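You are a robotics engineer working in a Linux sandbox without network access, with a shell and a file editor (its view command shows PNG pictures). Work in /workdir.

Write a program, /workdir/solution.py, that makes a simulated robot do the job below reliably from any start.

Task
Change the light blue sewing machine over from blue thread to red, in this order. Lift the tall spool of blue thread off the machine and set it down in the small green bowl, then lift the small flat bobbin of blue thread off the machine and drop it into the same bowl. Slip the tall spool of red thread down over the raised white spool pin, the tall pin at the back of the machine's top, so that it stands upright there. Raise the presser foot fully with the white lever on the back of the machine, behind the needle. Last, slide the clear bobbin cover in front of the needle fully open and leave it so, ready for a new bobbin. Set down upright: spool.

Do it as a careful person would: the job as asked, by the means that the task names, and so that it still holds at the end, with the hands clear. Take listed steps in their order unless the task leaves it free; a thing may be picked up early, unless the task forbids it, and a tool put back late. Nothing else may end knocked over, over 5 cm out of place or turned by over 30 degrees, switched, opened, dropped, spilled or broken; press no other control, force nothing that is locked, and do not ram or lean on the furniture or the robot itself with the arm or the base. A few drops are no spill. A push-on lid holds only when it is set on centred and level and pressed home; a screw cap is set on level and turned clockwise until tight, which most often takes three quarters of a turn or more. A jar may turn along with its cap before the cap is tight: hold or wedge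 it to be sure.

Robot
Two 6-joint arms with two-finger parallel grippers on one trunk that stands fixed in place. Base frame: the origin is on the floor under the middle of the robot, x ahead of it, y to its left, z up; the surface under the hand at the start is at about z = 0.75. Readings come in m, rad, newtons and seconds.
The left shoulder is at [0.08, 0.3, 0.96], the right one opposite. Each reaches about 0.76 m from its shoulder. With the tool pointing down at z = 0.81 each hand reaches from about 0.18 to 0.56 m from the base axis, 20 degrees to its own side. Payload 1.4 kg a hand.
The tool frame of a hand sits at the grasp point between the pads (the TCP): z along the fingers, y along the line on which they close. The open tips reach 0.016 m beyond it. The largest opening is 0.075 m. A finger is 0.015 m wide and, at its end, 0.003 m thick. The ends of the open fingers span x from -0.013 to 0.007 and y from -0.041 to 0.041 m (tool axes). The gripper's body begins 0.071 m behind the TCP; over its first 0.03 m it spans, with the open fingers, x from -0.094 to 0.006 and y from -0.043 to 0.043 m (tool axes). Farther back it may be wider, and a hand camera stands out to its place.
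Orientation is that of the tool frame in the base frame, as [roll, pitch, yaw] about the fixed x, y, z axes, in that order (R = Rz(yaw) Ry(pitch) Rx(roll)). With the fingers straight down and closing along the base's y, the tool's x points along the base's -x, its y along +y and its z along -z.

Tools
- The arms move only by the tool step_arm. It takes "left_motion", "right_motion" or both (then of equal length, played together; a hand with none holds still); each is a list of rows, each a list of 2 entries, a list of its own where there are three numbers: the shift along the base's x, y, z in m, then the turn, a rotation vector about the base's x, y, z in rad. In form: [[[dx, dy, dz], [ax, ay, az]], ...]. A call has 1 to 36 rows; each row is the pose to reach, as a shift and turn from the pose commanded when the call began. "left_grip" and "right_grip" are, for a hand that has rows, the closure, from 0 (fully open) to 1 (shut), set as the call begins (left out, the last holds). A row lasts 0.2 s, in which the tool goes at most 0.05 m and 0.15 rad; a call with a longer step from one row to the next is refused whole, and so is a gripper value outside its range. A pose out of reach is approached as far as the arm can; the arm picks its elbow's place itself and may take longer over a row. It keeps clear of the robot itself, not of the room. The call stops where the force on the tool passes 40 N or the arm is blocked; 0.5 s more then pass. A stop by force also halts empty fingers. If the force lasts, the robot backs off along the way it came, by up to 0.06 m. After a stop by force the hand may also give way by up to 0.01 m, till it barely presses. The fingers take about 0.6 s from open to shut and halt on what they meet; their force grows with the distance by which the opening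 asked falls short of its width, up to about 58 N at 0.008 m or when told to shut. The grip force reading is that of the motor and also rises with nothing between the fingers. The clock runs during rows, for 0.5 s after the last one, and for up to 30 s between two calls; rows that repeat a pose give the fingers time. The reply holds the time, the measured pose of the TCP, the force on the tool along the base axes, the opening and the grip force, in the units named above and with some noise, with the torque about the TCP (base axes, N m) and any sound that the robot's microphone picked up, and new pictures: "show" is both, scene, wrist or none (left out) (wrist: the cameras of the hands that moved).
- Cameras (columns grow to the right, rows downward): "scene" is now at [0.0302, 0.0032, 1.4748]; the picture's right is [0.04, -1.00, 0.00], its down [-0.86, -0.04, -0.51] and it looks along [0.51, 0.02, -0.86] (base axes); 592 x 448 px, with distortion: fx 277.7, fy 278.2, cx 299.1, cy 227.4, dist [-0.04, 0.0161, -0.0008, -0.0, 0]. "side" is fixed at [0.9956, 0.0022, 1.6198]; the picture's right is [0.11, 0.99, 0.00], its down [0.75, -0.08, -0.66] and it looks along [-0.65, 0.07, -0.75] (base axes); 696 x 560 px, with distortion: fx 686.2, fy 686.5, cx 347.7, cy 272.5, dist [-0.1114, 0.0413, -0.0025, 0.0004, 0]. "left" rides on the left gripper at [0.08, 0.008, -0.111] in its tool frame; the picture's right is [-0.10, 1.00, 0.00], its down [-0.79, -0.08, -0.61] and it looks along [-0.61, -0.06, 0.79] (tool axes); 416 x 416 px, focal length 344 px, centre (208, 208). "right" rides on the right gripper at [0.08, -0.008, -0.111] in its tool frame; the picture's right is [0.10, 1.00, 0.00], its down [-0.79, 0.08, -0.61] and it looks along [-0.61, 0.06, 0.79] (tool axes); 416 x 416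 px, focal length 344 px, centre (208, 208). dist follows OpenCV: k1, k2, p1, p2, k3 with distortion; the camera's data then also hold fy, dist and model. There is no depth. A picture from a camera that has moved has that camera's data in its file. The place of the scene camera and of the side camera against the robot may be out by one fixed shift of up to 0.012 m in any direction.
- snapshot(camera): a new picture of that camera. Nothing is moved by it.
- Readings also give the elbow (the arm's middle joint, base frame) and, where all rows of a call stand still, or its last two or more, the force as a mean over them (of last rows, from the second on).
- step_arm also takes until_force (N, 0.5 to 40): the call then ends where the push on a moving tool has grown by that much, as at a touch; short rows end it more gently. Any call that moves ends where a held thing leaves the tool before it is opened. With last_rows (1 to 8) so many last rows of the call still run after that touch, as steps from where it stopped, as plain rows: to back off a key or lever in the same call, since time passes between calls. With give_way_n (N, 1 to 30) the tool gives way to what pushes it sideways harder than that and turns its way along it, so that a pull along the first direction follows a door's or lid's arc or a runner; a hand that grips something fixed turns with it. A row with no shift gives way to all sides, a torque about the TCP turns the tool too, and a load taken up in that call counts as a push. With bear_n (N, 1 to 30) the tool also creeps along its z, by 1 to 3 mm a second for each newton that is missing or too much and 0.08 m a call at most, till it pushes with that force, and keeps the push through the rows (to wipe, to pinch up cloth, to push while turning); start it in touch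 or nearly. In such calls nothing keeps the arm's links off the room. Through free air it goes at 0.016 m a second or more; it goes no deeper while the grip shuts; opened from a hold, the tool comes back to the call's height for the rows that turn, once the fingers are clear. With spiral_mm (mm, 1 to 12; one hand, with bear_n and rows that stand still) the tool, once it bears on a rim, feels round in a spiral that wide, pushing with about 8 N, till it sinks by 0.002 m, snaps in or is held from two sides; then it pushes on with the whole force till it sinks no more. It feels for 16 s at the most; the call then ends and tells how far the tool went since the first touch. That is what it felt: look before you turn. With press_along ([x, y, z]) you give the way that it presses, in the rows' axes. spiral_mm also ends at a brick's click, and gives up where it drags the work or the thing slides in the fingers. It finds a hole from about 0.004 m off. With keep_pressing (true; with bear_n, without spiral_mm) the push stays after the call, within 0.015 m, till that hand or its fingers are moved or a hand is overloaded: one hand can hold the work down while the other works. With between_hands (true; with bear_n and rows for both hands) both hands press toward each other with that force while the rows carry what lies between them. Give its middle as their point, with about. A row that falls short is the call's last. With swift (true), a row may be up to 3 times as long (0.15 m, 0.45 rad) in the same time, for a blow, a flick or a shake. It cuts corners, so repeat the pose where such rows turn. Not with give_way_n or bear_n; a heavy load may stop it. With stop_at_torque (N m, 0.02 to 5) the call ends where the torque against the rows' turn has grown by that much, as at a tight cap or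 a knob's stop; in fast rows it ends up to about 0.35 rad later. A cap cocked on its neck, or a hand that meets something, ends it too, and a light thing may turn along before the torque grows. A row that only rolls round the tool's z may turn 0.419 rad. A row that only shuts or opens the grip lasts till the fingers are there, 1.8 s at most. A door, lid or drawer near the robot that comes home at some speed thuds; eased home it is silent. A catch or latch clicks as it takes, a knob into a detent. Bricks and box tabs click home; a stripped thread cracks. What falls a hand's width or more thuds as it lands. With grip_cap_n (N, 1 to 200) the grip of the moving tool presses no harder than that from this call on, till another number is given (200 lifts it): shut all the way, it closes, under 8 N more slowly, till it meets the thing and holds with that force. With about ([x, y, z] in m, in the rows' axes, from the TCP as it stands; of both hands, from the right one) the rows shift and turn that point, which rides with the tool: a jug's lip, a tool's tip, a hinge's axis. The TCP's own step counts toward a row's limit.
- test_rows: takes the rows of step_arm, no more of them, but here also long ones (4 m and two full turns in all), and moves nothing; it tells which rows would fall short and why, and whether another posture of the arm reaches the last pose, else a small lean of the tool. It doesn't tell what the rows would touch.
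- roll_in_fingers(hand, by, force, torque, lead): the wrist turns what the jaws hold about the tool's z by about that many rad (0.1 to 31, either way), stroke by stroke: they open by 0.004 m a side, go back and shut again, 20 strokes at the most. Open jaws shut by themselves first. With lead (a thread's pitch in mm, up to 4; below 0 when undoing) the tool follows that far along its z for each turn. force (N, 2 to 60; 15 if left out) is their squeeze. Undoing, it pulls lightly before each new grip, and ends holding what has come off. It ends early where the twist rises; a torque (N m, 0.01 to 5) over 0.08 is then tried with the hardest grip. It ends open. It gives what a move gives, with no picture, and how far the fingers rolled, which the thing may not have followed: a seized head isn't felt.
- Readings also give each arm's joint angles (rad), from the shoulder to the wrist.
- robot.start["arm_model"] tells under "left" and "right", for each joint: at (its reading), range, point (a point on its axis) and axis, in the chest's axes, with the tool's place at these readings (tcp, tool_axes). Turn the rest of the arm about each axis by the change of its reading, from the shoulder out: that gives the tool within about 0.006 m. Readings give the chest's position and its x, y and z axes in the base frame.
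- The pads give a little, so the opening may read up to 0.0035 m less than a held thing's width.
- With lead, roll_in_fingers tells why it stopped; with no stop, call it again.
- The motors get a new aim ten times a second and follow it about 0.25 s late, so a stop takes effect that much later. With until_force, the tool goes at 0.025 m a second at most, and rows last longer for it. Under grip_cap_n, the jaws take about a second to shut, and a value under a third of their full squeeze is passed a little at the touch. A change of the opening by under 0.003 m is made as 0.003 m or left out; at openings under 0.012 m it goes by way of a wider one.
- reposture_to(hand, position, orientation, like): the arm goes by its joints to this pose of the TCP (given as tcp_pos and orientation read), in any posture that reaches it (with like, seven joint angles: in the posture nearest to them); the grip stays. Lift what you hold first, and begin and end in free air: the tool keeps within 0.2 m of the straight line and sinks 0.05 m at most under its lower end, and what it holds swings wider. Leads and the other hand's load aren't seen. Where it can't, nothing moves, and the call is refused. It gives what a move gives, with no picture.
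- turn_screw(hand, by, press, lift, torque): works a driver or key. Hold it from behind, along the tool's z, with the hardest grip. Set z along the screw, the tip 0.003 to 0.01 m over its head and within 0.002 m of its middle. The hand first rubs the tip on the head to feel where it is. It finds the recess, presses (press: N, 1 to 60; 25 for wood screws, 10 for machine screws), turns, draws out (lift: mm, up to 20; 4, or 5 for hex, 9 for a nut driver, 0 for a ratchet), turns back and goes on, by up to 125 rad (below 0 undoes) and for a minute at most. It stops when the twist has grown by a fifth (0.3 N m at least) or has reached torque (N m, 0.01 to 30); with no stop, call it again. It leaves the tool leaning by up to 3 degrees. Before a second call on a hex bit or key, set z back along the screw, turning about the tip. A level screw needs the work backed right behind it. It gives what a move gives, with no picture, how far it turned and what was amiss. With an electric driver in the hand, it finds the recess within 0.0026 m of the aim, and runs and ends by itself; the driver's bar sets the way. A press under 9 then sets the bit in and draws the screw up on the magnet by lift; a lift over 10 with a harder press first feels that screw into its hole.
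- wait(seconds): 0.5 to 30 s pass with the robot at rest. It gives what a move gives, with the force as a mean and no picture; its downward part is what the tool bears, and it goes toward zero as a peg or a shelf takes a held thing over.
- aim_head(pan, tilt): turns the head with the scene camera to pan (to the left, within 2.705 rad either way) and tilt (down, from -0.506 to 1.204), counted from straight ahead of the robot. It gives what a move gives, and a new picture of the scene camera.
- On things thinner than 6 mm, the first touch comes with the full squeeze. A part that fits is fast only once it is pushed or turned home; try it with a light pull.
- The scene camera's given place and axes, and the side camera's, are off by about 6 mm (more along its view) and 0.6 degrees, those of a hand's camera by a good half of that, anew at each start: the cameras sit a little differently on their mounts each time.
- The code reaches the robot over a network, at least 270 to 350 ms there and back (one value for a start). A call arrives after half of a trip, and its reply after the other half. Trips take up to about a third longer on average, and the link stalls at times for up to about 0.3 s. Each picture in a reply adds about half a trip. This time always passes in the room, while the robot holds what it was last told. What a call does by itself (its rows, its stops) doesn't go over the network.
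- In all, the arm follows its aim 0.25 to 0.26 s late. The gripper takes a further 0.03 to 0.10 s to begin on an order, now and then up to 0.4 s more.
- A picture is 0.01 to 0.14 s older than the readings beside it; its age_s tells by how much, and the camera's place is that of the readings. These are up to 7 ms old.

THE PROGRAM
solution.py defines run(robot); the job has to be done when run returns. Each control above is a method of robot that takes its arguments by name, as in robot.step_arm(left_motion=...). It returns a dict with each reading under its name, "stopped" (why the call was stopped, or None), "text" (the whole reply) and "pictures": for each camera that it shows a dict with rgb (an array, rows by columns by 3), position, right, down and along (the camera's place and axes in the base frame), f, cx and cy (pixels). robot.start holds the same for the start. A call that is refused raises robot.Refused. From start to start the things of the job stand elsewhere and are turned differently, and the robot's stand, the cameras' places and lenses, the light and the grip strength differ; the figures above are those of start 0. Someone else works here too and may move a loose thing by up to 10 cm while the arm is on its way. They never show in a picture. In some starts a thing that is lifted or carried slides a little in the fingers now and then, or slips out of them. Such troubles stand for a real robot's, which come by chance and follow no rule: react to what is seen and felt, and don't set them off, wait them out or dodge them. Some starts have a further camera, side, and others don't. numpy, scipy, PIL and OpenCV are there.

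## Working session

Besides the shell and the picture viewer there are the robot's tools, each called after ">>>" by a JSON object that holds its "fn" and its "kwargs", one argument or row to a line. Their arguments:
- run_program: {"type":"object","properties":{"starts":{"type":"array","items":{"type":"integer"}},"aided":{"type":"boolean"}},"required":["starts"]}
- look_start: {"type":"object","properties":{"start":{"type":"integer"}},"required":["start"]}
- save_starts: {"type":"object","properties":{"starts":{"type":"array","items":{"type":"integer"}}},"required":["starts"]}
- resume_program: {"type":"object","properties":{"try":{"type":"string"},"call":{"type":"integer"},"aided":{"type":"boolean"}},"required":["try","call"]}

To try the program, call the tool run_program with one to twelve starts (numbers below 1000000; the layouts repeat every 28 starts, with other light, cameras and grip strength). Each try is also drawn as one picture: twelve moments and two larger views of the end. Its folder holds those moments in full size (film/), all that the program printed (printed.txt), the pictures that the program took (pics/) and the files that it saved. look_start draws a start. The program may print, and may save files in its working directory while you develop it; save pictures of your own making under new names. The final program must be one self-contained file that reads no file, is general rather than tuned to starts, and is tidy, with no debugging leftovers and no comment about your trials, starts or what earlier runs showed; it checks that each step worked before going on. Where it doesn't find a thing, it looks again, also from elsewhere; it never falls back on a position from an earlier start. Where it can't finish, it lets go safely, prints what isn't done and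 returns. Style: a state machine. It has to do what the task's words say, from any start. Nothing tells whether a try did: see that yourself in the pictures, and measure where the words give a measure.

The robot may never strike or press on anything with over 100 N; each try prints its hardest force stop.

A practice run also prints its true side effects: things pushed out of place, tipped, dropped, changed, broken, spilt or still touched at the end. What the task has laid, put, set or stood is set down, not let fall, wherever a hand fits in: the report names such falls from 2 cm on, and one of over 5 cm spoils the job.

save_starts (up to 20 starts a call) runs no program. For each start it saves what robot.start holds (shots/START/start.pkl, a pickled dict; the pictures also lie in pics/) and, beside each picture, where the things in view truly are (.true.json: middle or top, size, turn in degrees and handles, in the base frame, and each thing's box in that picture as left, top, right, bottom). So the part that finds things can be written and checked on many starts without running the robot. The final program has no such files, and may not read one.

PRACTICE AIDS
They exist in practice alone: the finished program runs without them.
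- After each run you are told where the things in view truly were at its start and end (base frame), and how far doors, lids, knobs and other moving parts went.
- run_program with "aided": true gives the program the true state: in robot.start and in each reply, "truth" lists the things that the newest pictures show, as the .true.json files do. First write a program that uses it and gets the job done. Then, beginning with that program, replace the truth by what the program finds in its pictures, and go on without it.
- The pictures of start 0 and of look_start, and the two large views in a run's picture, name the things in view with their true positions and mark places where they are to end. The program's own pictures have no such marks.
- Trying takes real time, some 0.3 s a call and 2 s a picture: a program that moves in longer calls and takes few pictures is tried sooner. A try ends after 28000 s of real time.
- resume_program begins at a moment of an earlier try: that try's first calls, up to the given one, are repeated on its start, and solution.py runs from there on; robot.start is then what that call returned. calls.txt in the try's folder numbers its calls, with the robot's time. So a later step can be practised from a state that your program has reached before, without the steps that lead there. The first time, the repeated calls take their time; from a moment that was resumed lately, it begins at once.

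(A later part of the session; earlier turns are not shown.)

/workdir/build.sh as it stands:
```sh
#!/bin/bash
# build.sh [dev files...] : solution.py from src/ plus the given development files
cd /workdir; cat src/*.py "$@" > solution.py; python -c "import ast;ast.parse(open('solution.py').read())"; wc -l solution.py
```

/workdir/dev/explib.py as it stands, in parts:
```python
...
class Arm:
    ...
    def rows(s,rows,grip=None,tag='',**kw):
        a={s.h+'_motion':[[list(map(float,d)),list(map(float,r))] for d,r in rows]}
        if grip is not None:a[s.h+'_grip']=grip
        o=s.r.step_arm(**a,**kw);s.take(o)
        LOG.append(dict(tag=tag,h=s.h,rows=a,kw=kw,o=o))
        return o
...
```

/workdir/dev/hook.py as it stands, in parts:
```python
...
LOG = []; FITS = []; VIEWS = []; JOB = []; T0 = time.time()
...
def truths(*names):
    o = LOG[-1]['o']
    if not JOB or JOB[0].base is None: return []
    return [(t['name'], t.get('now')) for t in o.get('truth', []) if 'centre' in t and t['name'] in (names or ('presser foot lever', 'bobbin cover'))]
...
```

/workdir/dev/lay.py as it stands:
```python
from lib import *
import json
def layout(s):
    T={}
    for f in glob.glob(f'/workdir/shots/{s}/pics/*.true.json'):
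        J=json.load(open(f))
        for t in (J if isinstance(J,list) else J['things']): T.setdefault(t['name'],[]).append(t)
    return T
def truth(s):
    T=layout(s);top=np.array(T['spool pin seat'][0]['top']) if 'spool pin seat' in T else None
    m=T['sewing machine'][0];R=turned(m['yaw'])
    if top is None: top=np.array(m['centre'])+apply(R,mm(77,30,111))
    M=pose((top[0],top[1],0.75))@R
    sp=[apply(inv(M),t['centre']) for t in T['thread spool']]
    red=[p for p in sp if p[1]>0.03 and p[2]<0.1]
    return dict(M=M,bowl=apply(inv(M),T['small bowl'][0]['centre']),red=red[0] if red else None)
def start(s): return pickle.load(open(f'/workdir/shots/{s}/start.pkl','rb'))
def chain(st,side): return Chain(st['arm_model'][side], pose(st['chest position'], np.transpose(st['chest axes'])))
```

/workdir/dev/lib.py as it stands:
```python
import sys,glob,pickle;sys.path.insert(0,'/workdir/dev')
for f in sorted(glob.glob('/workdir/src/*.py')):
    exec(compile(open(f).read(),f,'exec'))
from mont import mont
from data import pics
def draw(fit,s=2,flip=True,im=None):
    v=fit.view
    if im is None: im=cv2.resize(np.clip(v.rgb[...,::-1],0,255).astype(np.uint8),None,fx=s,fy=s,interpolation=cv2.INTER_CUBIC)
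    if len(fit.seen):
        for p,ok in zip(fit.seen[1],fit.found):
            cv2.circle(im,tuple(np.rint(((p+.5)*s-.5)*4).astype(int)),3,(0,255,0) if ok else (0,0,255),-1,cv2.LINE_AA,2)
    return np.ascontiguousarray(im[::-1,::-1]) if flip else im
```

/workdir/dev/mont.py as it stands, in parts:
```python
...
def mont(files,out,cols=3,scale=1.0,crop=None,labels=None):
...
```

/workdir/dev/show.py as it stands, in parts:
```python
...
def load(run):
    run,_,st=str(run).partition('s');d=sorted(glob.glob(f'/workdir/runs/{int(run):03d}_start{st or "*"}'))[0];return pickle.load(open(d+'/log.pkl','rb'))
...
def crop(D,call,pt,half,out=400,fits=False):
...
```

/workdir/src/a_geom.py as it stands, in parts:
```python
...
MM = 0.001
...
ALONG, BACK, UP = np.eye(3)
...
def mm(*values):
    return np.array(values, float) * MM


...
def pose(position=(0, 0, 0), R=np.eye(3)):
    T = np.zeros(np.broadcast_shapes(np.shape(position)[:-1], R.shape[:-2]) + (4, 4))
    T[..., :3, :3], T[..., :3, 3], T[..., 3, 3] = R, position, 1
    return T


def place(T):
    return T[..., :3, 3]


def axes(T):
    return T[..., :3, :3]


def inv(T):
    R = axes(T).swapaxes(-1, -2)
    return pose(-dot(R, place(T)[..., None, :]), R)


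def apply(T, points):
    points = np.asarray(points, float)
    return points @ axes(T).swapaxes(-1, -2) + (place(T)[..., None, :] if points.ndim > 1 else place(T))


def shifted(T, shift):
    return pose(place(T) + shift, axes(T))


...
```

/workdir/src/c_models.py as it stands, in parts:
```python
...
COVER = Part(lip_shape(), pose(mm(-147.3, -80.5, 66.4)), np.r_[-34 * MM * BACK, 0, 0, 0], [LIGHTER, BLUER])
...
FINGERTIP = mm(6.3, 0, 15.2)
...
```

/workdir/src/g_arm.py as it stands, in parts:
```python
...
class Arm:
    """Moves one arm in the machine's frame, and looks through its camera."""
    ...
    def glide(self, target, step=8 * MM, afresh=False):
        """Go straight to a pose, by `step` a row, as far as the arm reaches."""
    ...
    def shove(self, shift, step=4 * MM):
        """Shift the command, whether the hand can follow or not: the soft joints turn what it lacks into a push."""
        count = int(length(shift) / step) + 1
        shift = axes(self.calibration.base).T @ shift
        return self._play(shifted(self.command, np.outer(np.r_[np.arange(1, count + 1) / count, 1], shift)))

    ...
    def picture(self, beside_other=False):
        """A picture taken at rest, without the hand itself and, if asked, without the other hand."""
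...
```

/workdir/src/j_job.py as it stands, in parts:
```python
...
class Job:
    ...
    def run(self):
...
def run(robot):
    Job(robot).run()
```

```bash
cd /workdir/dev && cat > covlog.py <<'EOF'
from show import *
import re
np.set_printoptions(linewidth=220, suppress=True, precision=1)
def covlog(run,verbose=True):
    D=load(run);d=glob.glob('/workdir/runs/%03d_start%s'%(int(run.split('s')[0]),run.split('s')[1]))[0]
    txt=open(d+'/out.txt').read()
    for m in re.finditer(r'== OPEN_COVER #(\d+)',txt):
        V=[v for v in D['views'] if v['call']>int(m.group(1))]
        if not V: continue
        v=V[0];side=v['side']
        rd=lambda o: pose(o[side+'_tcp_pos'],Rotation.from_euler('xyz',o[side+'_orientation']).as_matrix())
        C=v['tool']@inv(rd(D['log'][v['call']]['o']))
        print(run,re.search(r"cover', ([\d.]+)",txt[m.end():]).group(1))
        for c in range(v['call']+1,v['call']+8):
            e=D['log'][c];rows=np.array(e['kw'].get(side+'_motion'));o=e['o']
            if verbose: print('  ',c,'rows',len(rows),'cmd',axes(C)@rows[-1,0]*1e3,'first',axes(C)@rows[0,0]*1e3,'tip',(apply(C@rd(o),FINGERTIP)-place(COVER.shut))*1e3,'F',axes(C)@o[side+'_contact_force'])
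if __name__=='__main__':
    for r in sys.argv[1:]: covlog(r)
EOF
python covlog.py 35s109 35s110 34s144
```

```text
35s109 0.0315
   200 rows 5 cmd [ -5.   27.2 -19.1] first [-3.   8.6 -5.3] tip [-1.5 11.3  9.8] F [-1.  -1.2  1.7]
   201 rows 6 cmd [ -1.2   0.6 -13.9] first [-0.6  0.1 -3. ] tip [-0.4 11.5  1.4] F [-1.4 -0.5  2.8]
   202 rows 5 cmd [ -0.7   0.2 -12. ] first [-0.2  0.1 -3. ] tip [ 5.3 15.9  0.5] F [-1.4  0.7  5.7]
   203 rows 14 cmd [ -0.7 -51.6  -1. ] first [-0.1 -4.  -0.1] tip [  1.7 -29.9  -0.9] F [-2.5  3.4  5. ]
   204 rows 4 cmd [-0.1 -8.3 -0.2] first [-0.  -2.8 -0.1] tip [  0.3 -39.6  -4.5] F [-2.4  3.4  3.2]
   205 rows 7 cmd [  1.  -10.4  19.8] first [ 0.2 -1.7  3.3] tip [ -9.3 -53.2  -7.2] F [ 0.3  1.5 -1.4]
   206 rows 5 cmd [  2.1 -14.7  23.7] first [ 1.9 -3.1  8.9] tip [ -7.5 -69.1  13.3] F [ 1.  -0.4 -2.7]
35s109 0.0298
   215 rows 5 cmd [ -4.1  26.9 -17.8] first [-3.3  8.8 -6.6] tip [ -0.6 -21.    9. ] F [-0.2 -0.2  1.7]
   216 rows 6 cmd [ -0.5   1.1 -12.2] first [-0.2  0.2 -2.6] tip [  0.7 -18.7   1. ] F [-0.6 -1.1  2.6]
   217 rows 5 cmd [ -0.6   0.3 -12. ] first [-0.1  0.1 -3. ] tip [  7.8 -17.4   0.5] F [-1.3 -0.3  5.2]
   218 rows 6 cmd [ -0.2 -18.7  -0.4] first [-0.  -3.7 -0.1] tip [  6.3 -31.5   0. ] F [-3.6  2.1  5. ]
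   219 rows 3 cmd [-0.1 -6.7 -0.1] first [-0.  -3.3 -0.1] tip [ -1.9 -40.9 -14.3] F [0.2 1.2 2.4]
   220 rows 7 cmd [  0.8 -10.5  19.7] first [ 0.1 -1.7  3.3] tip [ -8.7 -51.2  -8.2] F [-0.   1.  -2.6]
   221 rows 5 cmd [  1.4 -14.6  22.1] first [ 1.3 -3.5  7.1] tip [ -7.1 -67.   11.8] F [ 0.5  1.4 -2.3]
35s109 0.0322
   230 rows 5 cmd [ -4.7  28.1 -18. ] first [-3.4  8.9 -6.9] tip [ -1.2 -18.6   8.6] F [ 1.2 -0.1  2.1]
   231 rows 5 cmd [ -0.7   0.6 -12.7] first [ 0.5  0.1 -3. ] tip [  0.3 -17.5   1.2] F [-2.1  0.2  3.1]
   232 rows 5 cmd [ -0.6   0.3 -12. ] first [-0.1  0.1 -3. ] tip [  9.6 -15.2   0.3] F [-1.5 -1.   5.9]
   233 rows 7 cmd [ -0.2 -20.5  -0.4] first [-0.  -3.4 -0.1] tip [  8.3 -30.8  -0.3] F [-2.5  2.   5.1]
   234 rows 3 cmd [-0.1 -7.3 -0.2] first [-0.  -3.7 -0.1] tip [  0.8 -41.8 -13.2] F [-0.4  1.5  2.5]
   235 rows 7 cmd [  0.9 -10.4  19.8] first [ 0.1 -1.7  3.3] tip [ -8.8 -52.   -8.9] F [-0.8  1.2 -1.9]
   236 rows 5 cmd [  1.9 -14.5  21.8] first [ 1.7 -3.3  6.8] tip [ -7.1 -67.9  11.6] F [-1.5  1.9 -2. ]
35s110 0.034
   198 rows 5 cmd [ -4.4  26.5 -19.3] first [-3.   8.4 -6.1] tip [-2.1 11.5  8. ] F [ 0.5 -1.1  1.2]
   199 rows 6 cmd [  3.4   0.2 -11.2] first [ 0.9  0.  -2.3] tip [ 2.7 12.   1. ] F [-0.5  0.1  1.9]
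   200 rows 5 cmd [ -0.3   0.2 -12. ] first [-0.1  0.  -3. ] tip [ 8.9 15.4  0. ] F [-1.9  0.5  5.4]
   201 rows 14 cmd [ -1.6 -51.4  -0.7] first [-0.1 -4.  -0.1] tip [  6.7 -31.6  -0. ] F [-2.2  2.3  4.9]
   202 rows 3 cmd [-0.2 -6.7 -0.1] first [-0.1 -3.4 -0. ] tip [  5.  -35.8   0.1] F [-4.2  4.4  4.5]
   203 rows 3 cmd [-0.1 -4.  -0.1] first [-0.1 -2.  -0. ] tip [ -2.  -47.  -17.6] F [-1.6  1.5  0.9]
   204 rows 7 cmd [  0.1 -10.3  19.9] first [ 0.  -1.7  3.3] tip [ -6.8 -56.1  -7.2] F [-1.5  1.  -1.7]
34s144 0.034
   156 rows 5 cmd [ 1.1 24.5 -9.8] first [ 1.8  7.9 -0.6] tip [ 0.8 11.4  4.7] F [ 0.7 -5.8 -1.2]
   157 rows 5 cmd [ -0.9  -5.7 -19. ] first [ 0.1 -2.3 -9.2] tip [ 0.9  6.9 -1. ] F [-0.3  5.2  1.8]
   158 rows 5 cmd [  0.2  -1.2 -11.9] first [ 0.1 -0.3 -3. ] tip [ 2.4  6.6 -1.8] F [-2.   6.8  5.4]
   159 rows 13 cmd [  1.7 -46.3   4.5] first [ 0.1 -3.9  0.4] tip [  5.1 -33.9   2.8] F [-1.   7.6  3. ]
   160 rows 3 cmd [ 0.2 -5.8  0.6] first [ 0.1 -2.9  0.3] tip [  5.4 -34.4   2.7] F [-0.6 13.8  3.2]
   161 rows 3 cmd [ 0.2 -5.3  0.5] first [ 0.1 -2.6  0.3] tip [  4.9 -48.8  -7.2] F [-1.4  9.9  0.4]
   162 rows 7 cmd [-0.1 -8.  20.9] first [-0.  -1.3  3.5] tip [  5.  -59.2  11.1] F [0.1 7.9 0.4]
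```

```bash
cd /workdir && cat > dev/x9.py <<'EOF'

# experiment: the cover, step by step
STEPS = (STEPS[0], STEPS[5])
def _push(s, shift, spare):
    for k in range(17):
        s.shove(-4 * MM * BACK)
        s.picture()
        print('TIP', (apply(s.tool, FINGERTIP) - place(COVER.shut)) * 1e3, truths('bobbin cover'))
    raise SystemError
Arm.push = _push
EOF
./build.sh dev/hook.py dev/x9.py
```

```text
2034 solution.py
```

>>> {"fn": "run_program", "kwargs": {
  "starts": [109,110,144,104],
  "aided": true
}}

```text
start 109: the program ran to its end; ended at 135 s after 70 calls; force stops 0; side effects: none; picture: runs/036_start109/film.png
truly, at the start (base frame, m): thread spool middle [0.65, -0.083, 1.008], turned 0.0 degrees; small bowl middle [0.362, -0.246, 0.773], turned 85.0 degrees; wound bobbin middle [0.67, -0.106, 0.996], turned 0.0 degrees; thread spool middle [0.679, 0.021, 0.772], turned -10.0 degrees; spool pin seat top [0.65, -0.083, 0.986], turned 0.0 degrees; presser foot lever middle [0.501, -0.041, 0.885], turned to -0.0 degrees (shut 0.0, open 55.0); bobbin cover middle [0.503, -0.141, 0.816], slid to 0.0 (shut 0.0, open 0.034); wound bobbin middle [0.535, -0.28, 0.756], turned 0.0 degrees; empty bobbin middle [0.545, -0.4, 0.756], turned 0.0 degrees; stitch dial middle [0.574, -0.17, 0.947], turned to 40.0 degrees (shut 0.0, open 280.0); presser foot middle [0.5, -0.088, 0.843], slid to -0.0 (shut 0.0, open 0.008); sewing machine middle [0.573, -0.113, 0.875], turned 0.0 degrees; dotted cotton patch middle [0.602, -0.536, 0.751], its own corners [[0.539, -0.624, 0.751], [0.667, -0.618, 0.751], [0.662, -0.451, 0.751], [0.535, -0.458, 0.752]], 100% lying open; winder spindle middle [0.67, -0.106, 0.995], turned to -0.0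 degrees (shut 0.0, open 360.0); power switch middle [0.713, -0.141, 0.853], slid to -0.0 (shut 0.0, open 0.01); thread spool middle [0.725, -0.39, 0.772], turned 0.0 degrees
truly, at the end (base frame, m): thread spool middle [0.65, -0.083, 1.008], turned 0.0 degrees; small bowl middle [0.362, -0.246, 0.773], turned 85.0 degrees; wound bobbin middle [0.67, -0.106, 0.996], turned 0.0 degrees; thread spool middle [0.679, 0.021, 0.772], turned -10.0 degrees; spool pin seat top [0.65, -0.083, 0.986], turned 0.0 degrees; presser foot lever middle [0.501, -0.041, 0.885], turned to -0.0 degrees (shut 0.0, open 55.0); bobbin cover middle [0.503, -0.175, 0.816], slid to 0.034 (shut 0.0, open 0.034); wound bobbin middle [0.535, -0.28, 0.756], turned 0.0 degrees; needle bar middle [0.502, -0.101, 0.873], slid to 0.0004 (shut 0.0, open 0.022); presser foot middle [0.5, -0.088, 0.843], slid to -0.0 (shut 0.0, open 0.008); accessory drawer middle [0.615, -0.135, 0.767], slid to 0.0 (shut 0.0, open 0.06); sewing machine middle [0.573, -0.114, 0.875], turned 0.0 degrees; stitch dial middle [0.574, -0.17, 0.947], turned to 40.0 degrees (shut 0.0, open 280.0); reverse lever middle [0.655, -0.163, 0.851], slid to -0.0 (shut 0.0, open 0.012); empty bobbin middle [0.545, -0.4, 0.756], turned 0.0 degrees; power switch middle [0.713, -0.141, 0.853], slid to -0.0 (shut 0.0, open 0.01)
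truly, parts that move: presser foot lever turns from 0 (shut) to 55 (open) degrees: -0 at the start, -0 to -0 on the way, -0 at the end; bobbin cover slides from 0 (shut) to 34 (open) mm: 0 at the start, 0 to 34 on the way, 34 at the end; stitch dial turns from 0 (shut) to 280 (open) degrees: 40 at the start, 40 to 40 on the way, 40 at the end; presser foot slides from 0 (shut) to 8 (open) mm: -0 at the start, -0 to -0 on the way, -0 at the end; winder spindle turns from 0 (shut) to 360 (open) degrees: -0 at the start, -0 to -0 on the way, -0 at the end; power switch slides from 0 (shut) to 10 (open) mm: -0 at the start, -0 to -0 on the way, -0 at the end; handwheel turns from 0 (shut) to 360 (open) degrees: -0 at the start, -0 to -0 on the way, -0 at the end; tension dial turns from 0 (shut) to 160 (open) degrees: 80 at the start, 80 to 80 on the way, 80 at the end

TIP [ 4.8  5.3 -0.2] [('bobbin cover', 0.0)]
TIP [ 5.   1.1 -0.1] [('bobbin cover', 0.0)]
TIP [ 3.  -0.  -0.3] [('bobbin cover', 0.0003)]
TIP [ 4.1 -5.6 -0.4] [('bobbin cover', 0.0059)]
TIP [ 3.9 -9.2 -0.4] [('bobbin cover', 0.0097)]
TIP [  3.9 -12.9  -0.2] [('bobbin cover', 0.0133)]
TIP [  3.4 -16.3  -0.4] [('bobbin cover', 0.0167)]
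TIP [  3.3 -22.   -0.2] [('bobbin cover', 0.0224)]
TIP [  2.8 -24.9  -0.3] [('bobbin cover', 0.0253)]
TIP [  3.3 -29.4  -0.4] [('bobbin cover', 0.0299)]
TIP [  3.8 -32.8  -0.3] [('bobbin cover', 0.0331)]
TIP [  1.2 -41.8 -11.1] [('bobbin cover', 0.034)]
TIP [ -4.2 -46.8 -17.8] [('bobbin cover', 0.034)]
TIP [ -3.8 -50.8 -17.3] [('bobbin cover', 0.034)]
DEV STOP

start 110: the program ran to its end; ended at 132 s after 70 calls; force stops 0; side effects: none; picture: runs/036_start110/film.png
truly, at the start (base frame, m): thread spool middle [0.65, -0.083, 1.008], turned 0.0 degrees; small bowl middle [0.316, -0.128, 0.773], turned -114.0 degrees; wound bobbin middle [0.67, -0.106, 0.996], turned 0.0 degrees; thread spool middle [0.673, 0.024, 0.772], turned 31.0 degrees; spool pin seat top [0.65, -0.083, 0.986], turned 0.0 degrees; presser foot lever middle [0.501, -0.041, 0.885], turned to -0.0 degrees (shut 0.0, open 55.0); bobbin cover middle [0.503, -0.141, 0.816], slid to 0.0 (shut 0.0, open 0.034); wound bobbin middle [0.535, -0.28, 0.756], turned 0.0 degrees; tension dial middle [0.517, -0.154, 0.954], turned to 80.0 degrees (shut 0.0, open 160.0); empty bobbin middle [0.545, -0.4, 0.756], turned 0.0 degrees; stitch dial middle [0.574, -0.17, 0.947], turned to 40.0 degrees (shut 0.0, open 280.0); presser foot middle [0.5, -0.088, 0.843], slid to -0.0 (shut 0.0, open 0.008); sewing machine middle [0.573, -0.113, 0.875], turned 0.0 degrees; reverse lever middle [0.655, -0.163, 0.851], slid to -0.0 (shut 0.0, open 0.012); accessory drawer middle [0.615, -0.135, 0.767], slid to 0.0 (shut 0.0, open 0.06); dotted cotton patch middle [0.602, -0.536, 0.751], its own corners [[0.539, -0.624, 0.751], [0.667, -0.618, 0.751], [0.662, -0.451, 0.751], [0.535, -0.458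, 0.752]], 100% lying open
truly, at the end (base frame, m): thread spool middle [0.65, -0.083, 1.008], turned 0.0 degrees; small bowl middle [0.316, -0.128, 0.773], turned -114.0 degrees; wound bobbin middle [0.67, -0.106, 0.996], turned 0.0 degrees; thread spool middle [0.673, 0.024, 0.772], turned 31.0 degrees; spool pin seat top [0.65, -0.083, 0.986], turned 0.0 degrees; presser foot lever middle [0.501, -0.041, 0.885], turned to -0.0 degrees (shut 0.0, open 55.0); bobbin cover middle [0.503, -0.175, 0.816], slid to 0.034 (shut 0.0, open 0.034); wound bobbin middle [0.535, -0.28, 0.756], turned 0.0 degrees; needle bar middle [0.502, -0.101, 0.873], slid to 0.0003 (shut 0.0, open 0.022); presser foot middle [0.5, -0.088, 0.843], slid to -0.0 (shut 0.0, open 0.008); accessory drawer middle [0.615, -0.135, 0.767], slid to 0.0 (shut 0.0, open 0.06); tension dial middle [0.517, -0.155, 0.954], turned to 80.0 degrees (shut 0.0, open 160.0); sewing machine middle [0.573, -0.114, 0.875], turned 0.0 degrees; stitch dial middle [0.574, -0.17, 0.947], turned to 40.0 degrees (shut 0.0, open 280.0); reverse lever middle [0.655, -0.163, 0.851], slid to -0.0 (shut 0.0, open 0.012); empty bobbin middle [0.545, -0.4, 0.756], turned 0.0 degrees
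truly, parts that move: presser foot lever turns from 0 (shut) to 55 (open) degrees: -0 at the start, -0 to -0 on the way, -0 at the end; bobbin cover slides from 0 (shut) to 34 (open) mm: 0 at the start, 0 to 34 on the way, 34 at the end; tension dial turns from 0 (shut) to 160 (open) degrees: 80 at the start, 80 to 80 on the way, 80 at the end; stitch dial turns from 0 (shut) to 280 (open) degrees: 40 at the start, 40 to 40 on the way, 40 at the end; presser foot slides from 0 (shut) to 8 (open) mm: -0 at the start, -0 to -0 on the way, -0 at the end; reverse lever slides from 0 (shut) to 12 (open) mm: -0 at the start, -0 to -0 on the way, -0 at the end; accessory drawer slides from 0 (shut) to 60 (open) mm: 0 at the start, 0 to 0 on the way, 0 at the end; handwheel turns from 0 (shut) to 360 (open) degrees: -0 at the start, -0 to -0 on the way, -0 at the end
IP [ 6.1  2.3 -0.4] [('bobbin cover', 0.0)]
TIP [ 5.9 -0.8 -0.6] [('bobbin cover', 0.0)]
TIP [ 4.3 -2.4 -0.5] [('bobbin cover', 0.0011)]
TIP [ 5.2 -7.6 -0.7] [('bobbin cover', 0.0067)]
TIP [  4.8 -11.6  -0.7] [('bobbin cover', 0.0107)]
TIP [  5.5 -15.2  -0.7] [('bobbin cover', 0.0142)]
TIP [  5.9 -20.4  -0.7] [('bobbin cover', 0.0191)]
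TIP [  5.3 -24.4  -0.5] [('bobbin cover', 0.0231)]
TIP [  5.  -27.8  -0.5] [('bobbin cover', 0.0266)]
TIP [  5.3 -31.5  -0.6] [('bobbin cover', 0.0302)]
TIP [  5.7 -35.4  -0.6] [('bobbin cover', 0.034)]
TIP [  4.2 -45.2 -11.3] [('bobbin cover', 0.034)]
TIP [ -1.4 -48.9 -16.1] [('bobbin cover', 0.034)]
TIP [ -1.6 -53.1 -16.8] [('bobbin cover', 0.034)]
DEV STOP

start 144: the program ran to its end; ended at 105 s after 36 calls; force stops 0; side effects: none; picture: runs/036_start144/film.png
truly, at the start (base frame, m): thread spool middle [0.554, 0.436, 1.008], turned 45.0 degrees; small bowl middle [0.439, 0.103, 0.773], turned -45.0 degrees; wound bobbin middle [0.584, 0.434, 0.996], turned 45.0 degrees; thread spool middle [0.494, 0.574, 0.772], turned 68.0 degrees; spool pin seat top [0.554, 0.436, 0.986], turned 45.0 degrees; presser foot lever middle [0.419, 0.361, 0.885], turned to -0.0 degrees (shut 0.0, open 55.0); bobbin cover middle [0.491, 0.291, 0.816], slid to 0.0 (shut 0.0, open 0.034); presser foot middle [0.451, 0.327, 0.843], slid to -0.0 (shut 0.0, open 0.008); tension dial middle [0.51, 0.292, 0.954], turned to 80.0 degrees (shut 0.0, open 160.0); sewing machine middle [0.521, 0.36, 0.875], turned 45.0 degrees; stitch dial middle [0.561, 0.321, 0.947], turned to 40.0 degrees (shut 0.0, open 280.0); accessory drawer middle [0.566, 0.375, 0.767], slid to 0.0 (shut 0.0, open 0.06); wound bobbin middle [0.612, 0.216, 0.756], turned 45.0 degrees; reverse lever middle [0.614, 0.384, 0.851], slid to -0.0 (shut 0.0, open 0.012); winder spindle middle [0.584, 0.434, 0.995], turned to -0.0 degrees (shut 0.0, open 360.0); power switch middle [0.639, 0.44, 0.853], slid to -0.0 (shut 0.0, open 0.01)
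truly, at the end (base frame, m): thread spool middle [0.554, 0.436, 1.008], turned 45.0 degrees; small bowl middle [0.439, 0.103, 0.773], turned -45.0 degrees; wound bobbin middle [0.584, 0.434, 0.996], turned 45.0 degrees; thread spool middle [0.494, 0.574, 0.772], turned 68.0 degrees; spool pin seat top [0.554, 0.436, 0.986], turned 45.0 degrees; presser foot lever middle [0.419, 0.361, 0.885], turned to -0.0 degrees (shut 0.0, open 55.0); bobbin cover middle [0.491, 0.291, 0.816], slid to 0.0 (shut 0.0, open 0.034); needle bar middle [0.462, 0.319, 0.873], slid to 0.0003 (shut 0.0, open 0.022); presser foot middle [0.451, 0.327, 0.843], slid to -0.0 (shut 0.0, open 0.008); tension dial middle [0.51, 0.292, 0.954], turned to 80.0 degrees (shut 0.0, open 160.0); sewing machine middle [0.521, 0.36, 0.875], turned 45.0 degrees; stitch dial middle [0.561, 0.321, 0.947], turned to 40.0 degrees (shut 0.0, open 280.0); winder spindle middle [0.584, 0.434, 0.995], turned to -0.0 degrees (shut 0.0, open 360.0); accessory drawer middle [0.566, 0.375, 0.767], slid to 0.0 (shut 0.0, open 0.06); reverse lever middle [0.614, 0.384, 0.851], slid to -0.0 (shut 0.0, open 0.012); handwheel middle [0.624, 0.464, 0.94], turned to -0.0 degrees (shut 0.0, open 360.0)
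truly, parts that move: presser foot lever turns from 0 (shut) to 55 (open) degrees: -0 at the start, -0 to -0 on the way, -0 at the end; bobbin cover slides from 0 (shut) to 34 (open) mm: 0 at the start, 0 to 0 on the way, 0 at the end; presser foot slides from 0 (shut) to 8 (open) mm: -0 at the start, -0 to -0 on the way, -0 at the end; tension dial turns from 0 (shut) to 160 (open) degrees: 80 at the start, 80 to 80 on the way, 80 at the end; stitch dial turns from 0 (shut) to 280 (open) degrees: 40 at the start, 40 to 40 on the way, 40 at the end; accessory drawer slides from 0 (shut) to 60 (open) mm: 0 at the start, 0 to 0 on the way, 0 at the end; reverse lever slides from 0 (shut) to 12 (open) mm: -0 at the start, -0 to -0 on the way, -0 at the end; winder spindle turns from 0 (shut) to 360 (open) degrees: -0 at the start, -0 to -0 on the way, -0 at the end
OPEN_COVER: the left arm finds no free way
OPEN_COVER: the left arm finds no free way
OPEN_COVER: the left arm finds no free way
OPEN_COVER: the left arm finds no free way
OPEN_COVER: the left arm finds no free way
OPEN_COVER: the left arm finds no free way
OPEN_COVER: the left arm finds no free way
OPEN_COVER: the left arm finds no free way
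DEV STOP

start 104: the program ran to its end; ended at 134 s after 70 calls; force stops 0; side effects: none; picture: runs/036_start104/film.png
truly, at the start (base frame, m): thread spool middle [0.7, -0.033, 1.008], turned 0.0 degrees; small bowl middle [0.337, -0.227, 0.773], turned 165.0 degrees; wound bobbin middle [0.72, -0.056, 0.996], turned 0.0 degrees; thread spool middle [0.741, 0.046, 0.772], turned 154.0 degrees; spool pin seat top [0.7, -0.033, 0.986], turned 0.0 degrees; presser foot lever middle [0.551, 0.009, 0.885], turned to -0.0 degrees (shut 0.0, open 55.0); bobbin cover middle [0.553, -0.091, 0.816], slid to 0.0 (shut 0.0, open 0.034); wound bobbin middle [0.585, -0.23, 0.756], turned 0.0 degrees; empty bobbin middle [0.595, -0.35, 0.756], turned 0.0 degrees; tension dial middle [0.567, -0.104, 0.954], turned to 80.0 degrees (shut 0.0, open 160.0); stitch dial middle [0.624, -0.12, 0.947], turned to 40.0 degrees (shut 0.0, open 280.0); presser foot middle [0.55, -0.038, 0.843], slid to -0.0 (shut 0.0, open 0.008); sewing machine middle [0.623, -0.063, 0.875], turned 0.0 degrees; dotted cotton patch middle [0.652, -0.486, 0.751], its own corners [[0.589, -0.574, 0.751], [0.717, -0.568, 0.751], [0.712, -0.401, 0.751], [0.585, -0.408, 0.752]], 100% lying open; reverse lever middle [0.705, -0.113, 0.851], slid to -0.0 (shut 0.0, open 0.012); accessory drawer middle [0.665, -0.085, 0.767], slid to 0.0 (shut 0.0, open 0.06)
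truly, at the end (base frame, m): thread spool middle [0.7, -0.033, 1.008], turned 0.0 degrees; small bowl middle [0.337, -0.227, 0.773], turned 165.0 degrees; wound bobbin middle [0.72, -0.056, 0.996], turned 0.0 degrees; thread spool middle [0.741, 0.046, 0.772], turned 154.0 degrees; spool pin seat top [0.7, -0.033, 0.986], turned 0.0 degrees; presser foot lever middle [0.551, 0.009, 0.885], turned to -0.0 degrees (shut 0.0, open 55.0); bobbin cover middle [0.553, -0.091, 0.816], slid to 0.0002 (shut 0.0, open 0.034); wound bobbin middle [0.585, -0.23, 0.756], turned 0.0 degrees; needle bar middle [0.552, -0.051, 0.873], slid to 0.0003 (shut 0.0, open 0.022); presser foot middle [0.55, -0.038, 0.843], slid to -0.0 (shut 0.0, open 0.008); accessory drawer middle [0.665, -0.085, 0.767], slid to 0.0 (shut 0.0, open 0.06); sewing machine middle [0.623, -0.063, 0.875], turned 0.0 degrees; tension dial middle [0.567, -0.104, 0.954], turned to 80.0 degrees (shut 0.0, open 160.0); stitch dial middle [0.624, -0.12, 0.947], turned to 40.0 degrees (shut 0.0, open 280.0); reverse lever middle [0.705, -0.113, 0.851], slid to -0.0 (shut 0.0, open 0.012); empty bobbin middle [0.595, -0.35, 0.756], turned 0.0 degrees
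truly, parts that move: presser foot lever turns from 0 (shut) to 55 (open) degrees: -0 at the start, -0 to -0 on the way, -0 at the end; bobbin cover slides from 0 (shut) to 34 (open) mm: 0 at the start, 0 to 0.2 on the way, 0.2 at the end; tension dial turns from 0 (shut) to 160 (open) degrees: 80 at the start, 80 to 80 on the way, 80 at the end; stitch dial turns from 0 (shut) to 280 (open) degrees: 40 at the start, 40 to 40 on the way, 40 at the end; presser foot slides from 0 (shut) to 8 (open) mm: -0 at the start, -0 to -0 on the way, -0 at the end; reverse lever slides from 0 (shut) to 12 (open) mm: -0 at the start, -0 to -0 on the way, -0 at the end; accessory drawer slides from 0 (shut) to 60 (open) mm: 0 at the start, 0 to 0 on the way, 0 at the end; winder spindle turns from 0 (shut) to 360 (open) degrees: -0 at the start, -0 to -0 on the way, -0 at the end
7.4 4.2 0.3] [('bobbin cover', 0.0)]
TIP [ 6.9 -0.1  0.4] [('bobbin cover', 0.0)]
TIP [ 5.1 -1.6  0.3] [('bobbin cover', 0.0002)]
TIP [  0.7 -10.  -10.7] [('bobbin cover', 0.0002)]
TIP [ -0.4 -13.2 -11.7] [('bobbin cover', 0.0002)]
TIP [  0.3 -19.3 -11.7] [('bobbin cover', 0.0002)]
TIP [  0.3 -23.8 -12.2] [('bobbin cover', 0.0002)]
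TIP [  0.8 -27.8 -13.7] [('bobbin cover', 0.0002)]
TIP [  1.2 -31.7 -13.7] [('bobbin cover', 0.0002)]
TIP [  0.9 -35.  -14.2] [('bobbin cover', 0.0002)]
TIP [  1.1 -39.7 -14.5] [('bobbin cover', 0.0002)]
TIP [  0.9 -44.9 -15.3] [('bobbin cover', 0.0002)]
TIP [  1.2 -48.1 -14.9] [('bobbin cover', 0.0002)]
TIP [  1.3 -52.6 -14.5] [('bobbin cover', 0.0002)]
DEV STOP
```

```bash
cd /workdir/dev; cat > /tmp/t.py <<'EOF'
from show import *
from lay import layout
print(layout(0)['bobbin cover'][0]); 
D=load('36s109')
calls=[v['call'] for v in D['views']];print(calls[-3:],len(D['log']))
ims=[]
pc=[i for i,e in enumerate(D['log']) if i>calls[-1] and e['o'].get('pictures')]
for c in [calls[-1]]+[pc[i] for i in (0,4,5,9,13)]:
    p=picture(D,c)[1]['rgb'][::-1,::-1,::-1]
    ims.append(cv2.resize(p[60:300,90:330],None,fx=2.2,fy=2.2,interpolation=cv2.INTER_CUBIC))
D=load('35s109')
ims.append(crop(D,210,place(COVER.shut)+mm(0,-15,0),45,528))
D=load('34s144')
ims.append(crop(D,D['views'][-1]['call'],place(COVER.shut)+mm(0,-15,0),45,528))
ims.append(crop(D,[v['call'] for v in D['views'] if v['call']<157][-1],place(COVER.shut)+mm(0,0,0),45,528))
mont(ims,'/tmp/m.png',3,1)
EOF
python < /tmp/t.py
```

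```text
{'name': 'bobbin cover', 'centre': [0.453, 0.059, 0.816], 'handles': [[0.453, 0.043, 0.817]], 'moves': 'slides', 'axis': [0.0, -1.0, 0.0], 'now': 0.0, 'shut_open': [0.0, 0.034]}
[25, 28, 33] 71
```

View /tmp/m.png

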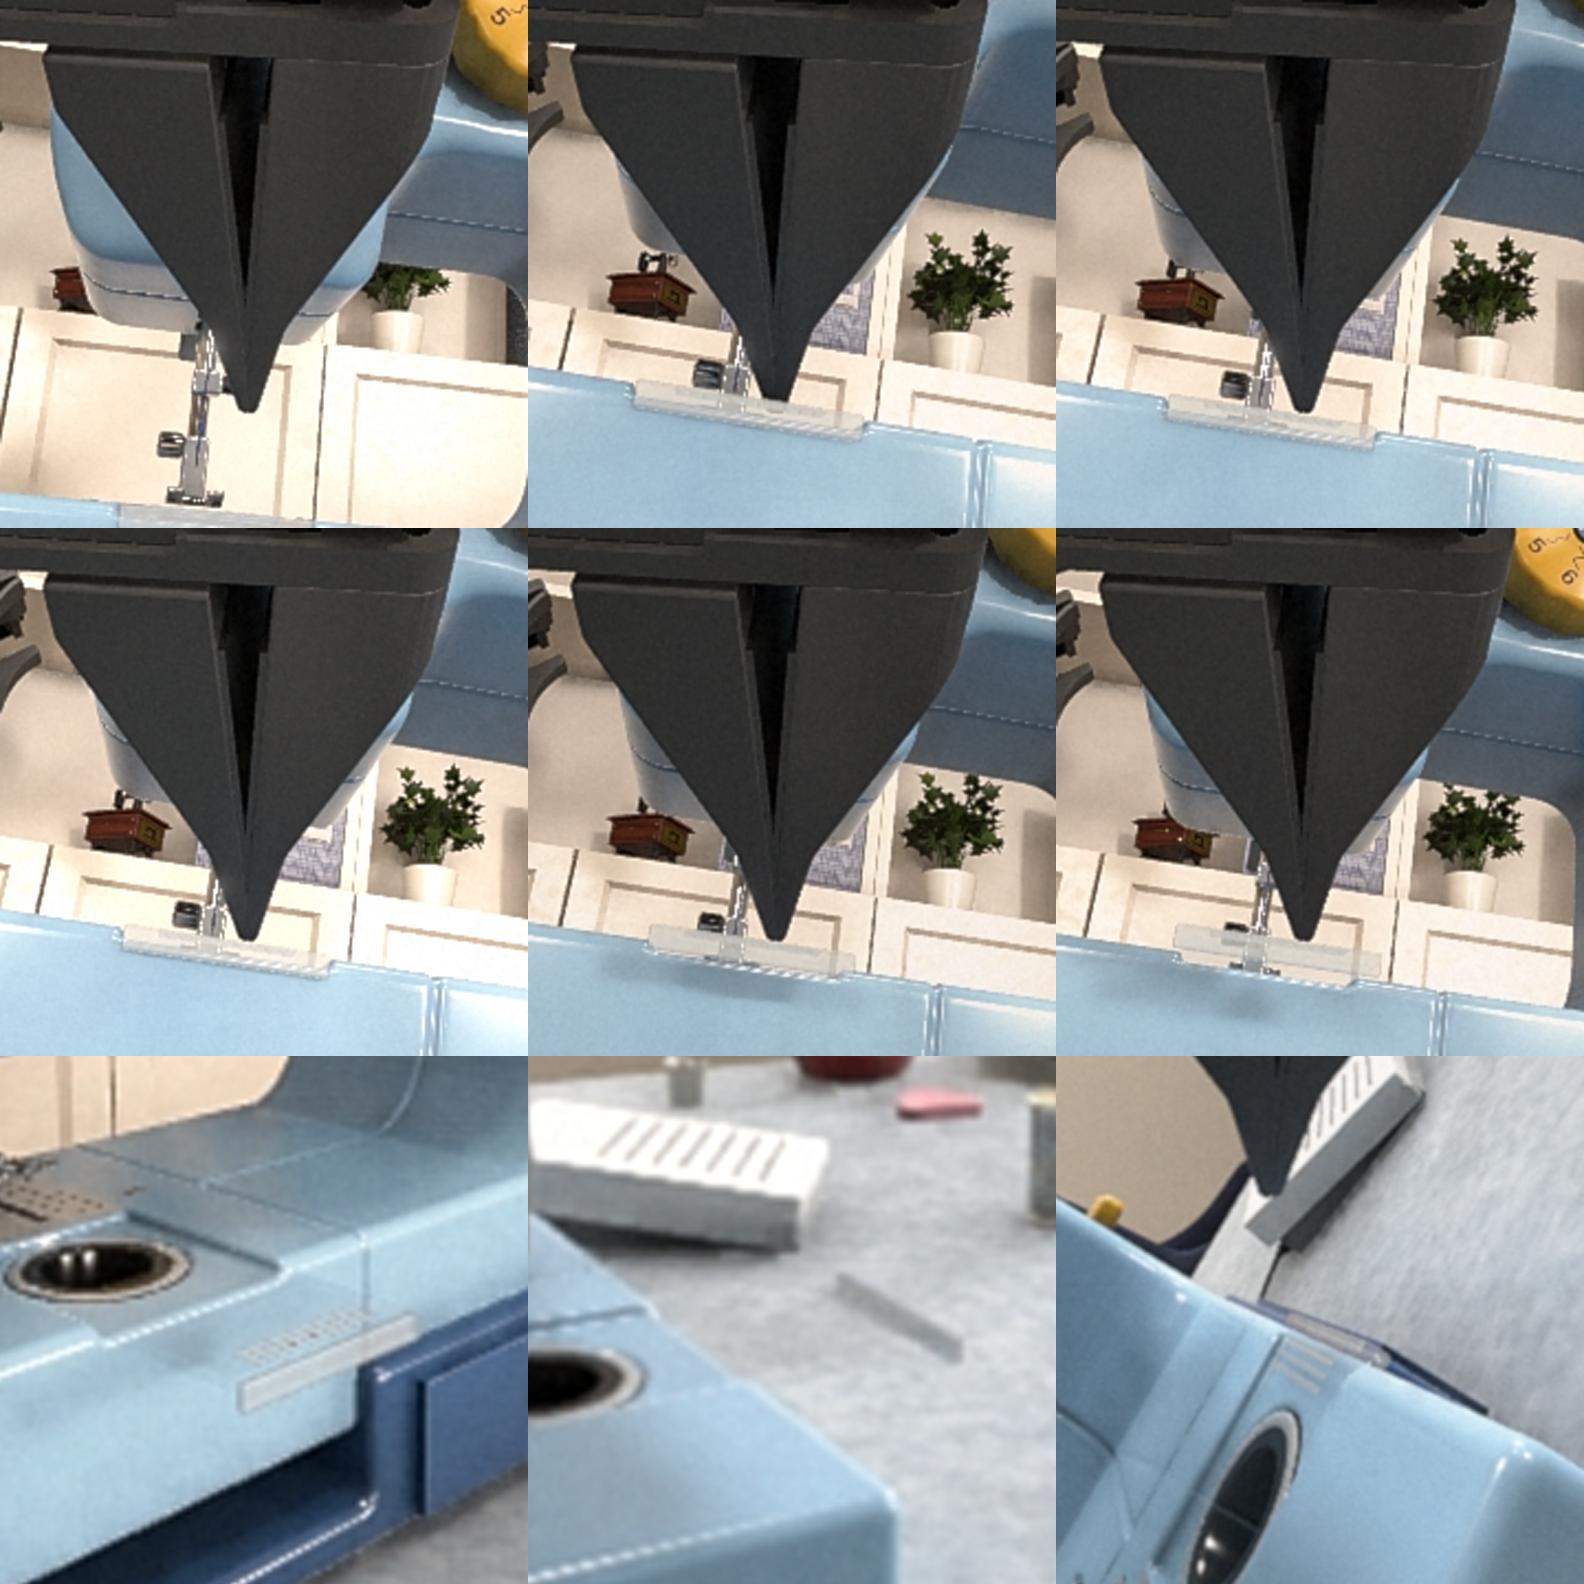

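```bash
cd /workdir && cat > dev/x9.py <<'EOF'

# experiment: the cover, step by step
STEPS = (STEPS[0], STEPS[5])
def _push(s, shift, spare):
    def tell(w):
        s.picture()
        F = axes(s.calibration.base) @ LOG[-1]['o'][s.side + '_contact_force']
        print(' TIP', w, (apply(s.tool, FINGERTIP) - place(COVER.shut)) * 1e3, F, [t[1] for t in truths('bobbin cover')])
        return (truths('bobbin cover') or [(0, 0)])[0][1]
    start = s.tool
    s.shove(16 * MM * UP)
    now = 0
    for depth in (22, 32, 45):
        over = shifted(start, place(COVER.shut) + mm(-4, 12, 8) - now * BACK - apply(start, FINGERTIP))
        s.glide(over, afresh=True)
        s.glide(shifted(over, -12 * MM * UP), 3 * MM)
        s.shove(-depth * MM * UP)
        tell(f'press {depth}')
        for k in range(5):
            s.shove(-4 * MM * BACK)
            now = tell('drag')
        s.shove((depth + 10) * MM * UP)
        now = tell('up')
    raise SystemError
Arm.push = _push
EOF
./build.sh dev/hook.py dev/x9.py
```

```text
2049 solution.py
```

>>> {"fn": "run_program", "kwargs": {
  "starts": [109,104],
  "aided": true
}}

```text
start 109: the program ran to its end; ended at 169 s after 85 calls; force stops 0; side effects: bobbin cover is still touched; picture: runs/037_start109/film.png
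truly, at the start (base frame, m): thread spool middle [0.65, -0.083, 1.008], turned 0.0 degrees; small bowl middle [0.362, -0.246, 0.773], turned 85.0 degrees; wound bobbin middle [0.67, -0.106, 0.996], turned 0.0 degrees; thread spool middle [0.679, 0.021, 0.772], turned -10.0 degrees; spool pin seat top [0.65, -0.083, 0.986], turned 0.0 degrees; presser foot lever middle [0.501, -0.041, 0.885], turned to -0.0 degrees (shut 0.0, open 55.0); bobbin cover middle [0.503, -0.141, 0.816], slid to 0.0 (shut 0.0, open 0.034); wound bobbin middle [0.535, -0.28, 0.756], turned 0.0 degrees; empty bobbin middle [0.545, -0.4, 0.756], turned 0.0 degrees; stitch dial middle [0.574, -0.17, 0.947], turned to 40.0 degrees (shut 0.0, open 280.0); presser foot middle [0.5, -0.088, 0.843], slid to -0.0 (shut 0.0, open 0.008); sewing machine middle [0.573, -0.113, 0.875], turned 0.0 degrees; dotted cotton patch middle [0.602, -0.536, 0.751], its own corners [[0.539, -0.624, 0.751], [0.667, -0.618, 0.751], [0.662, -0.451, 0.751], [0.535, -0.458, 0.752]], 100% lying open; winder spindle middle [0.67, -0.106, 0.995], turned to -0.0 degrees (shut 0.0, open 360.0); power switch middle [0.713, -0.141, 0.853], slid to -0.0 (shut 0.0, open 0.01); thread spool middle [0.725, -0.39, 0.772], turned 0.0 degrees
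truly, at the end (base frame, m): thread spool middle [0.65, -0.083, 1.008], turned 0.0 degrees; small bowl middle [0.362, -0.246, 0.773], turned 85.0 degrees; wound bobbin middle [0.67, -0.106, 0.996], turned 0.0 degrees; thread spool middle [0.679, 0.021, 0.772], turned -10.0 degrees; spool pin seat top [0.65, -0.083, 0.986], turned 0.0 degrees; presser foot lever middle [0.501, -0.041, 0.885], turned to -0.0 degrees (shut 0.0, open 55.0); bobbin cover middle [0.503, -0.164, 0.816], slid to 0.0228 (shut 0.0, open 0.034); needle bar middle [0.502, -0.101, 0.873], slid to 0.0003 (shut 0.0, open 0.022); presser foot middle [0.5, -0.088, 0.843], slid to -0.0 (shut 0.0, open 0.008); wound bobbin middle [0.535, -0.28, 0.756], turned 0.0 degrees; sewing machine middle [0.573, -0.114, 0.875], turned 0.0 degrees; stitch dial middle [0.574, -0.17, 0.947], turned to 40.0 degrees (shut 0.0, open 280.0); accessory drawer middle [0.616, -0.135, 0.767], slid to 0.0 (shut 0.0, open 0.06); power switch middle [0.713, -0.141, 0.853], slid to -0.0 (shut 0.0, open 0.01); empty bobbin middle [0.545, -0.4, 0.756], turned 0.0 degrees; pedal plug middle [0.718, -0.135, 0.809], turned 90.0 degrees
truly, parts that move: presser foot lever turns from 0 (shut) to 55 (open) degrees: -0 at the start, -0 to -0 on the way, -0 at the end; bobbin cover slides from 0 (shut) to 34 (open) mm: 0 at the start, 0 to 22.8 on the way, 22.8 at the end; stitch dial turns from 0 (shut) to 280 (open) degrees: 40 at the start, 40 to 40 on the way, 40 at the end; presser foot slides from 0 (shut) to 8 (open) mm: -0 at the start, -0 to -0 on the way, -0 at the end; winder spindle turns from 0 (shut) to 360 (open) degrees: -0 at the start, -0 to -0 on the way, -0 at the end; power switch slides from 0 (shut) to 10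 (open) mm: -0 at the start, -0 to -0 on the way, -0 at the end; handwheel turns from 0 (shut) to 360 (open) degrees: -0 at the start, -0 to -0 on the way, -0 at the end; tension dial turns from 0 (shut) to 160 (open) degrees: 80 at the start, 80 to 80 on the way, 80 at the end
DEV STOP

start 104: the program ran to its end; ended at 167 s after 85 calls; force stops 0; side effects: bobbin cover is still touched; picture: runs/037_start104/film.png
truly, at the start (base frame, m): thread spool middle [0.7, -0.033, 1.008], turned 0.0 degrees; small bowl middle [0.337, -0.227, 0.773], turned 165.0 degrees; wound bobbin middle [0.72, -0.056, 0.996], turned 0.0 degrees; thread spool middle [0.741, 0.046, 0.772], turned 154.0 degrees; spool pin seat top [0.7, -0.033, 0.986], turned 0.0 degrees; presser foot lever middle [0.551, 0.009, 0.885], turned to -0.0 degrees (shut 0.0, open 55.0); bobbin cover middle [0.553, -0.091, 0.816], slid to 0.0 (shut 0.0, open 0.034); wound bobbin middle [0.585, -0.23, 0.756], turned 0.0 degrees; empty bobbin middle [0.595, -0.35, 0.756], turned 0.0 degrees; tension dial middle [0.567, -0.104, 0.954], turned to 80.0 degrees (shut 0.0, open 160.0); stitch dial middle [0.624, -0.12, 0.947], turned to 40.0 degrees (shut 0.0, open 280.0); presser foot middle [0.55, -0.038, 0.843], slid to -0.0 (shut 0.0, open 0.008); sewing machine middle [0.623, -0.063, 0.875], turned 0.0 degrees; dotted cotton patch middle [0.652, -0.486, 0.751], its own corners [[0.589, -0.574, 0.751], [0.717, -0.568, 0.751], [0.712, -0.401, 0.751], [0.585, -0.408, 0.752]], 100% lying open; reverse lever middle [0.705, -0.113, 0.851], slid to -0.0 (shut 0.0, open 0.012); accessory drawer middle [0.665, -0.085, 0.767], slid to 0.0 (shut 0.0, open 0.06)
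truly, at the end (base frame, m): thread spool middle [0.7, -0.033, 1.008], turned 0.0 degrees; small bowl middle [0.337, -0.227, 0.773], turned 165.0 degrees; wound bobbin middle [0.72, -0.056, 0.996], turned 0.0 degrees; thread spool middle [0.741, 0.046, 0.772], turned 154.0 degrees; spool pin seat top [0.7, -0.033, 0.986], turned 0.0 degrees; presser foot lever middle [0.551, 0.009, 0.885], turned to -0.0 degrees (shut 0.0, open 55.0); bobbin cover middle [0.553, -0.109, 0.816], slid to 0.0179 (shut 0.0, open 0.034); needle bar middle [0.552, -0.051, 0.873], slid to 0.0003 (shut 0.0, open 0.022); presser foot middle [0.55, -0.038, 0.843], slid to -0.0 (shut 0.0, open 0.008); sewing machine middle [0.623, -0.064, 0.875], turned 0.0 degrees; tension dial middle [0.567, -0.105, 0.954], turned to 80.0 degrees (shut 0.0, open 160.0); wound bobbin middle [0.585, -0.23, 0.756], turned 0.0 degrees; stitch dial middle [0.624, -0.12, 0.947], turned to 40.0 degrees (shut 0.0, open 280.0); accessory drawer middle [0.666, -0.085, 0.767], slid to 0.0 (shut 0.0, open 0.06); reverse lever middle [0.706, -0.113, 0.851], slid to -0.0 (shut 0.0, open 0.012); power switch middle [0.763, -0.091, 0.853], slid to -0.0 (shut 0.0, open 0.01)
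truly, parts that move: presser foot lever turns from 0 (shut) to 55 (open) degrees: -0 at the start, -0 to -0 on the way, -0 at the end; bobbin cover slides from 0 (shut) to 34 (open) mm: 0 at the start, 0 to 17.9 on the way, 17.9 at the end; tension dial turns from 0 (shut) to 160 (open) degrees: 80 at the start, 80 to 80 on the way, 80 at the end; stitch dial turns from 0 (shut) to 280 (open) degrees: 40 at the start, 40 to 40 on the way, 40 at the end; presser foot slides from 0 (shut) to 8 (open) mm: -0 at the start, -0 to -0 on the way, -0 at the end; reverse lever slides from 0 (shut) to 12 (open) mm: -0 at the start, -0 to -0 on the way, -0 at the end; accessory drawer slides from 0 (shut) to 60 (open) mm: 0 at the start, 0 to 0 on the way, 0 at the end; winder spindle turns from 0 (shut) to 360 (open) degrees: -0 at the start, -0 to -0 on the way, -0 at the end
DEV STOP
```

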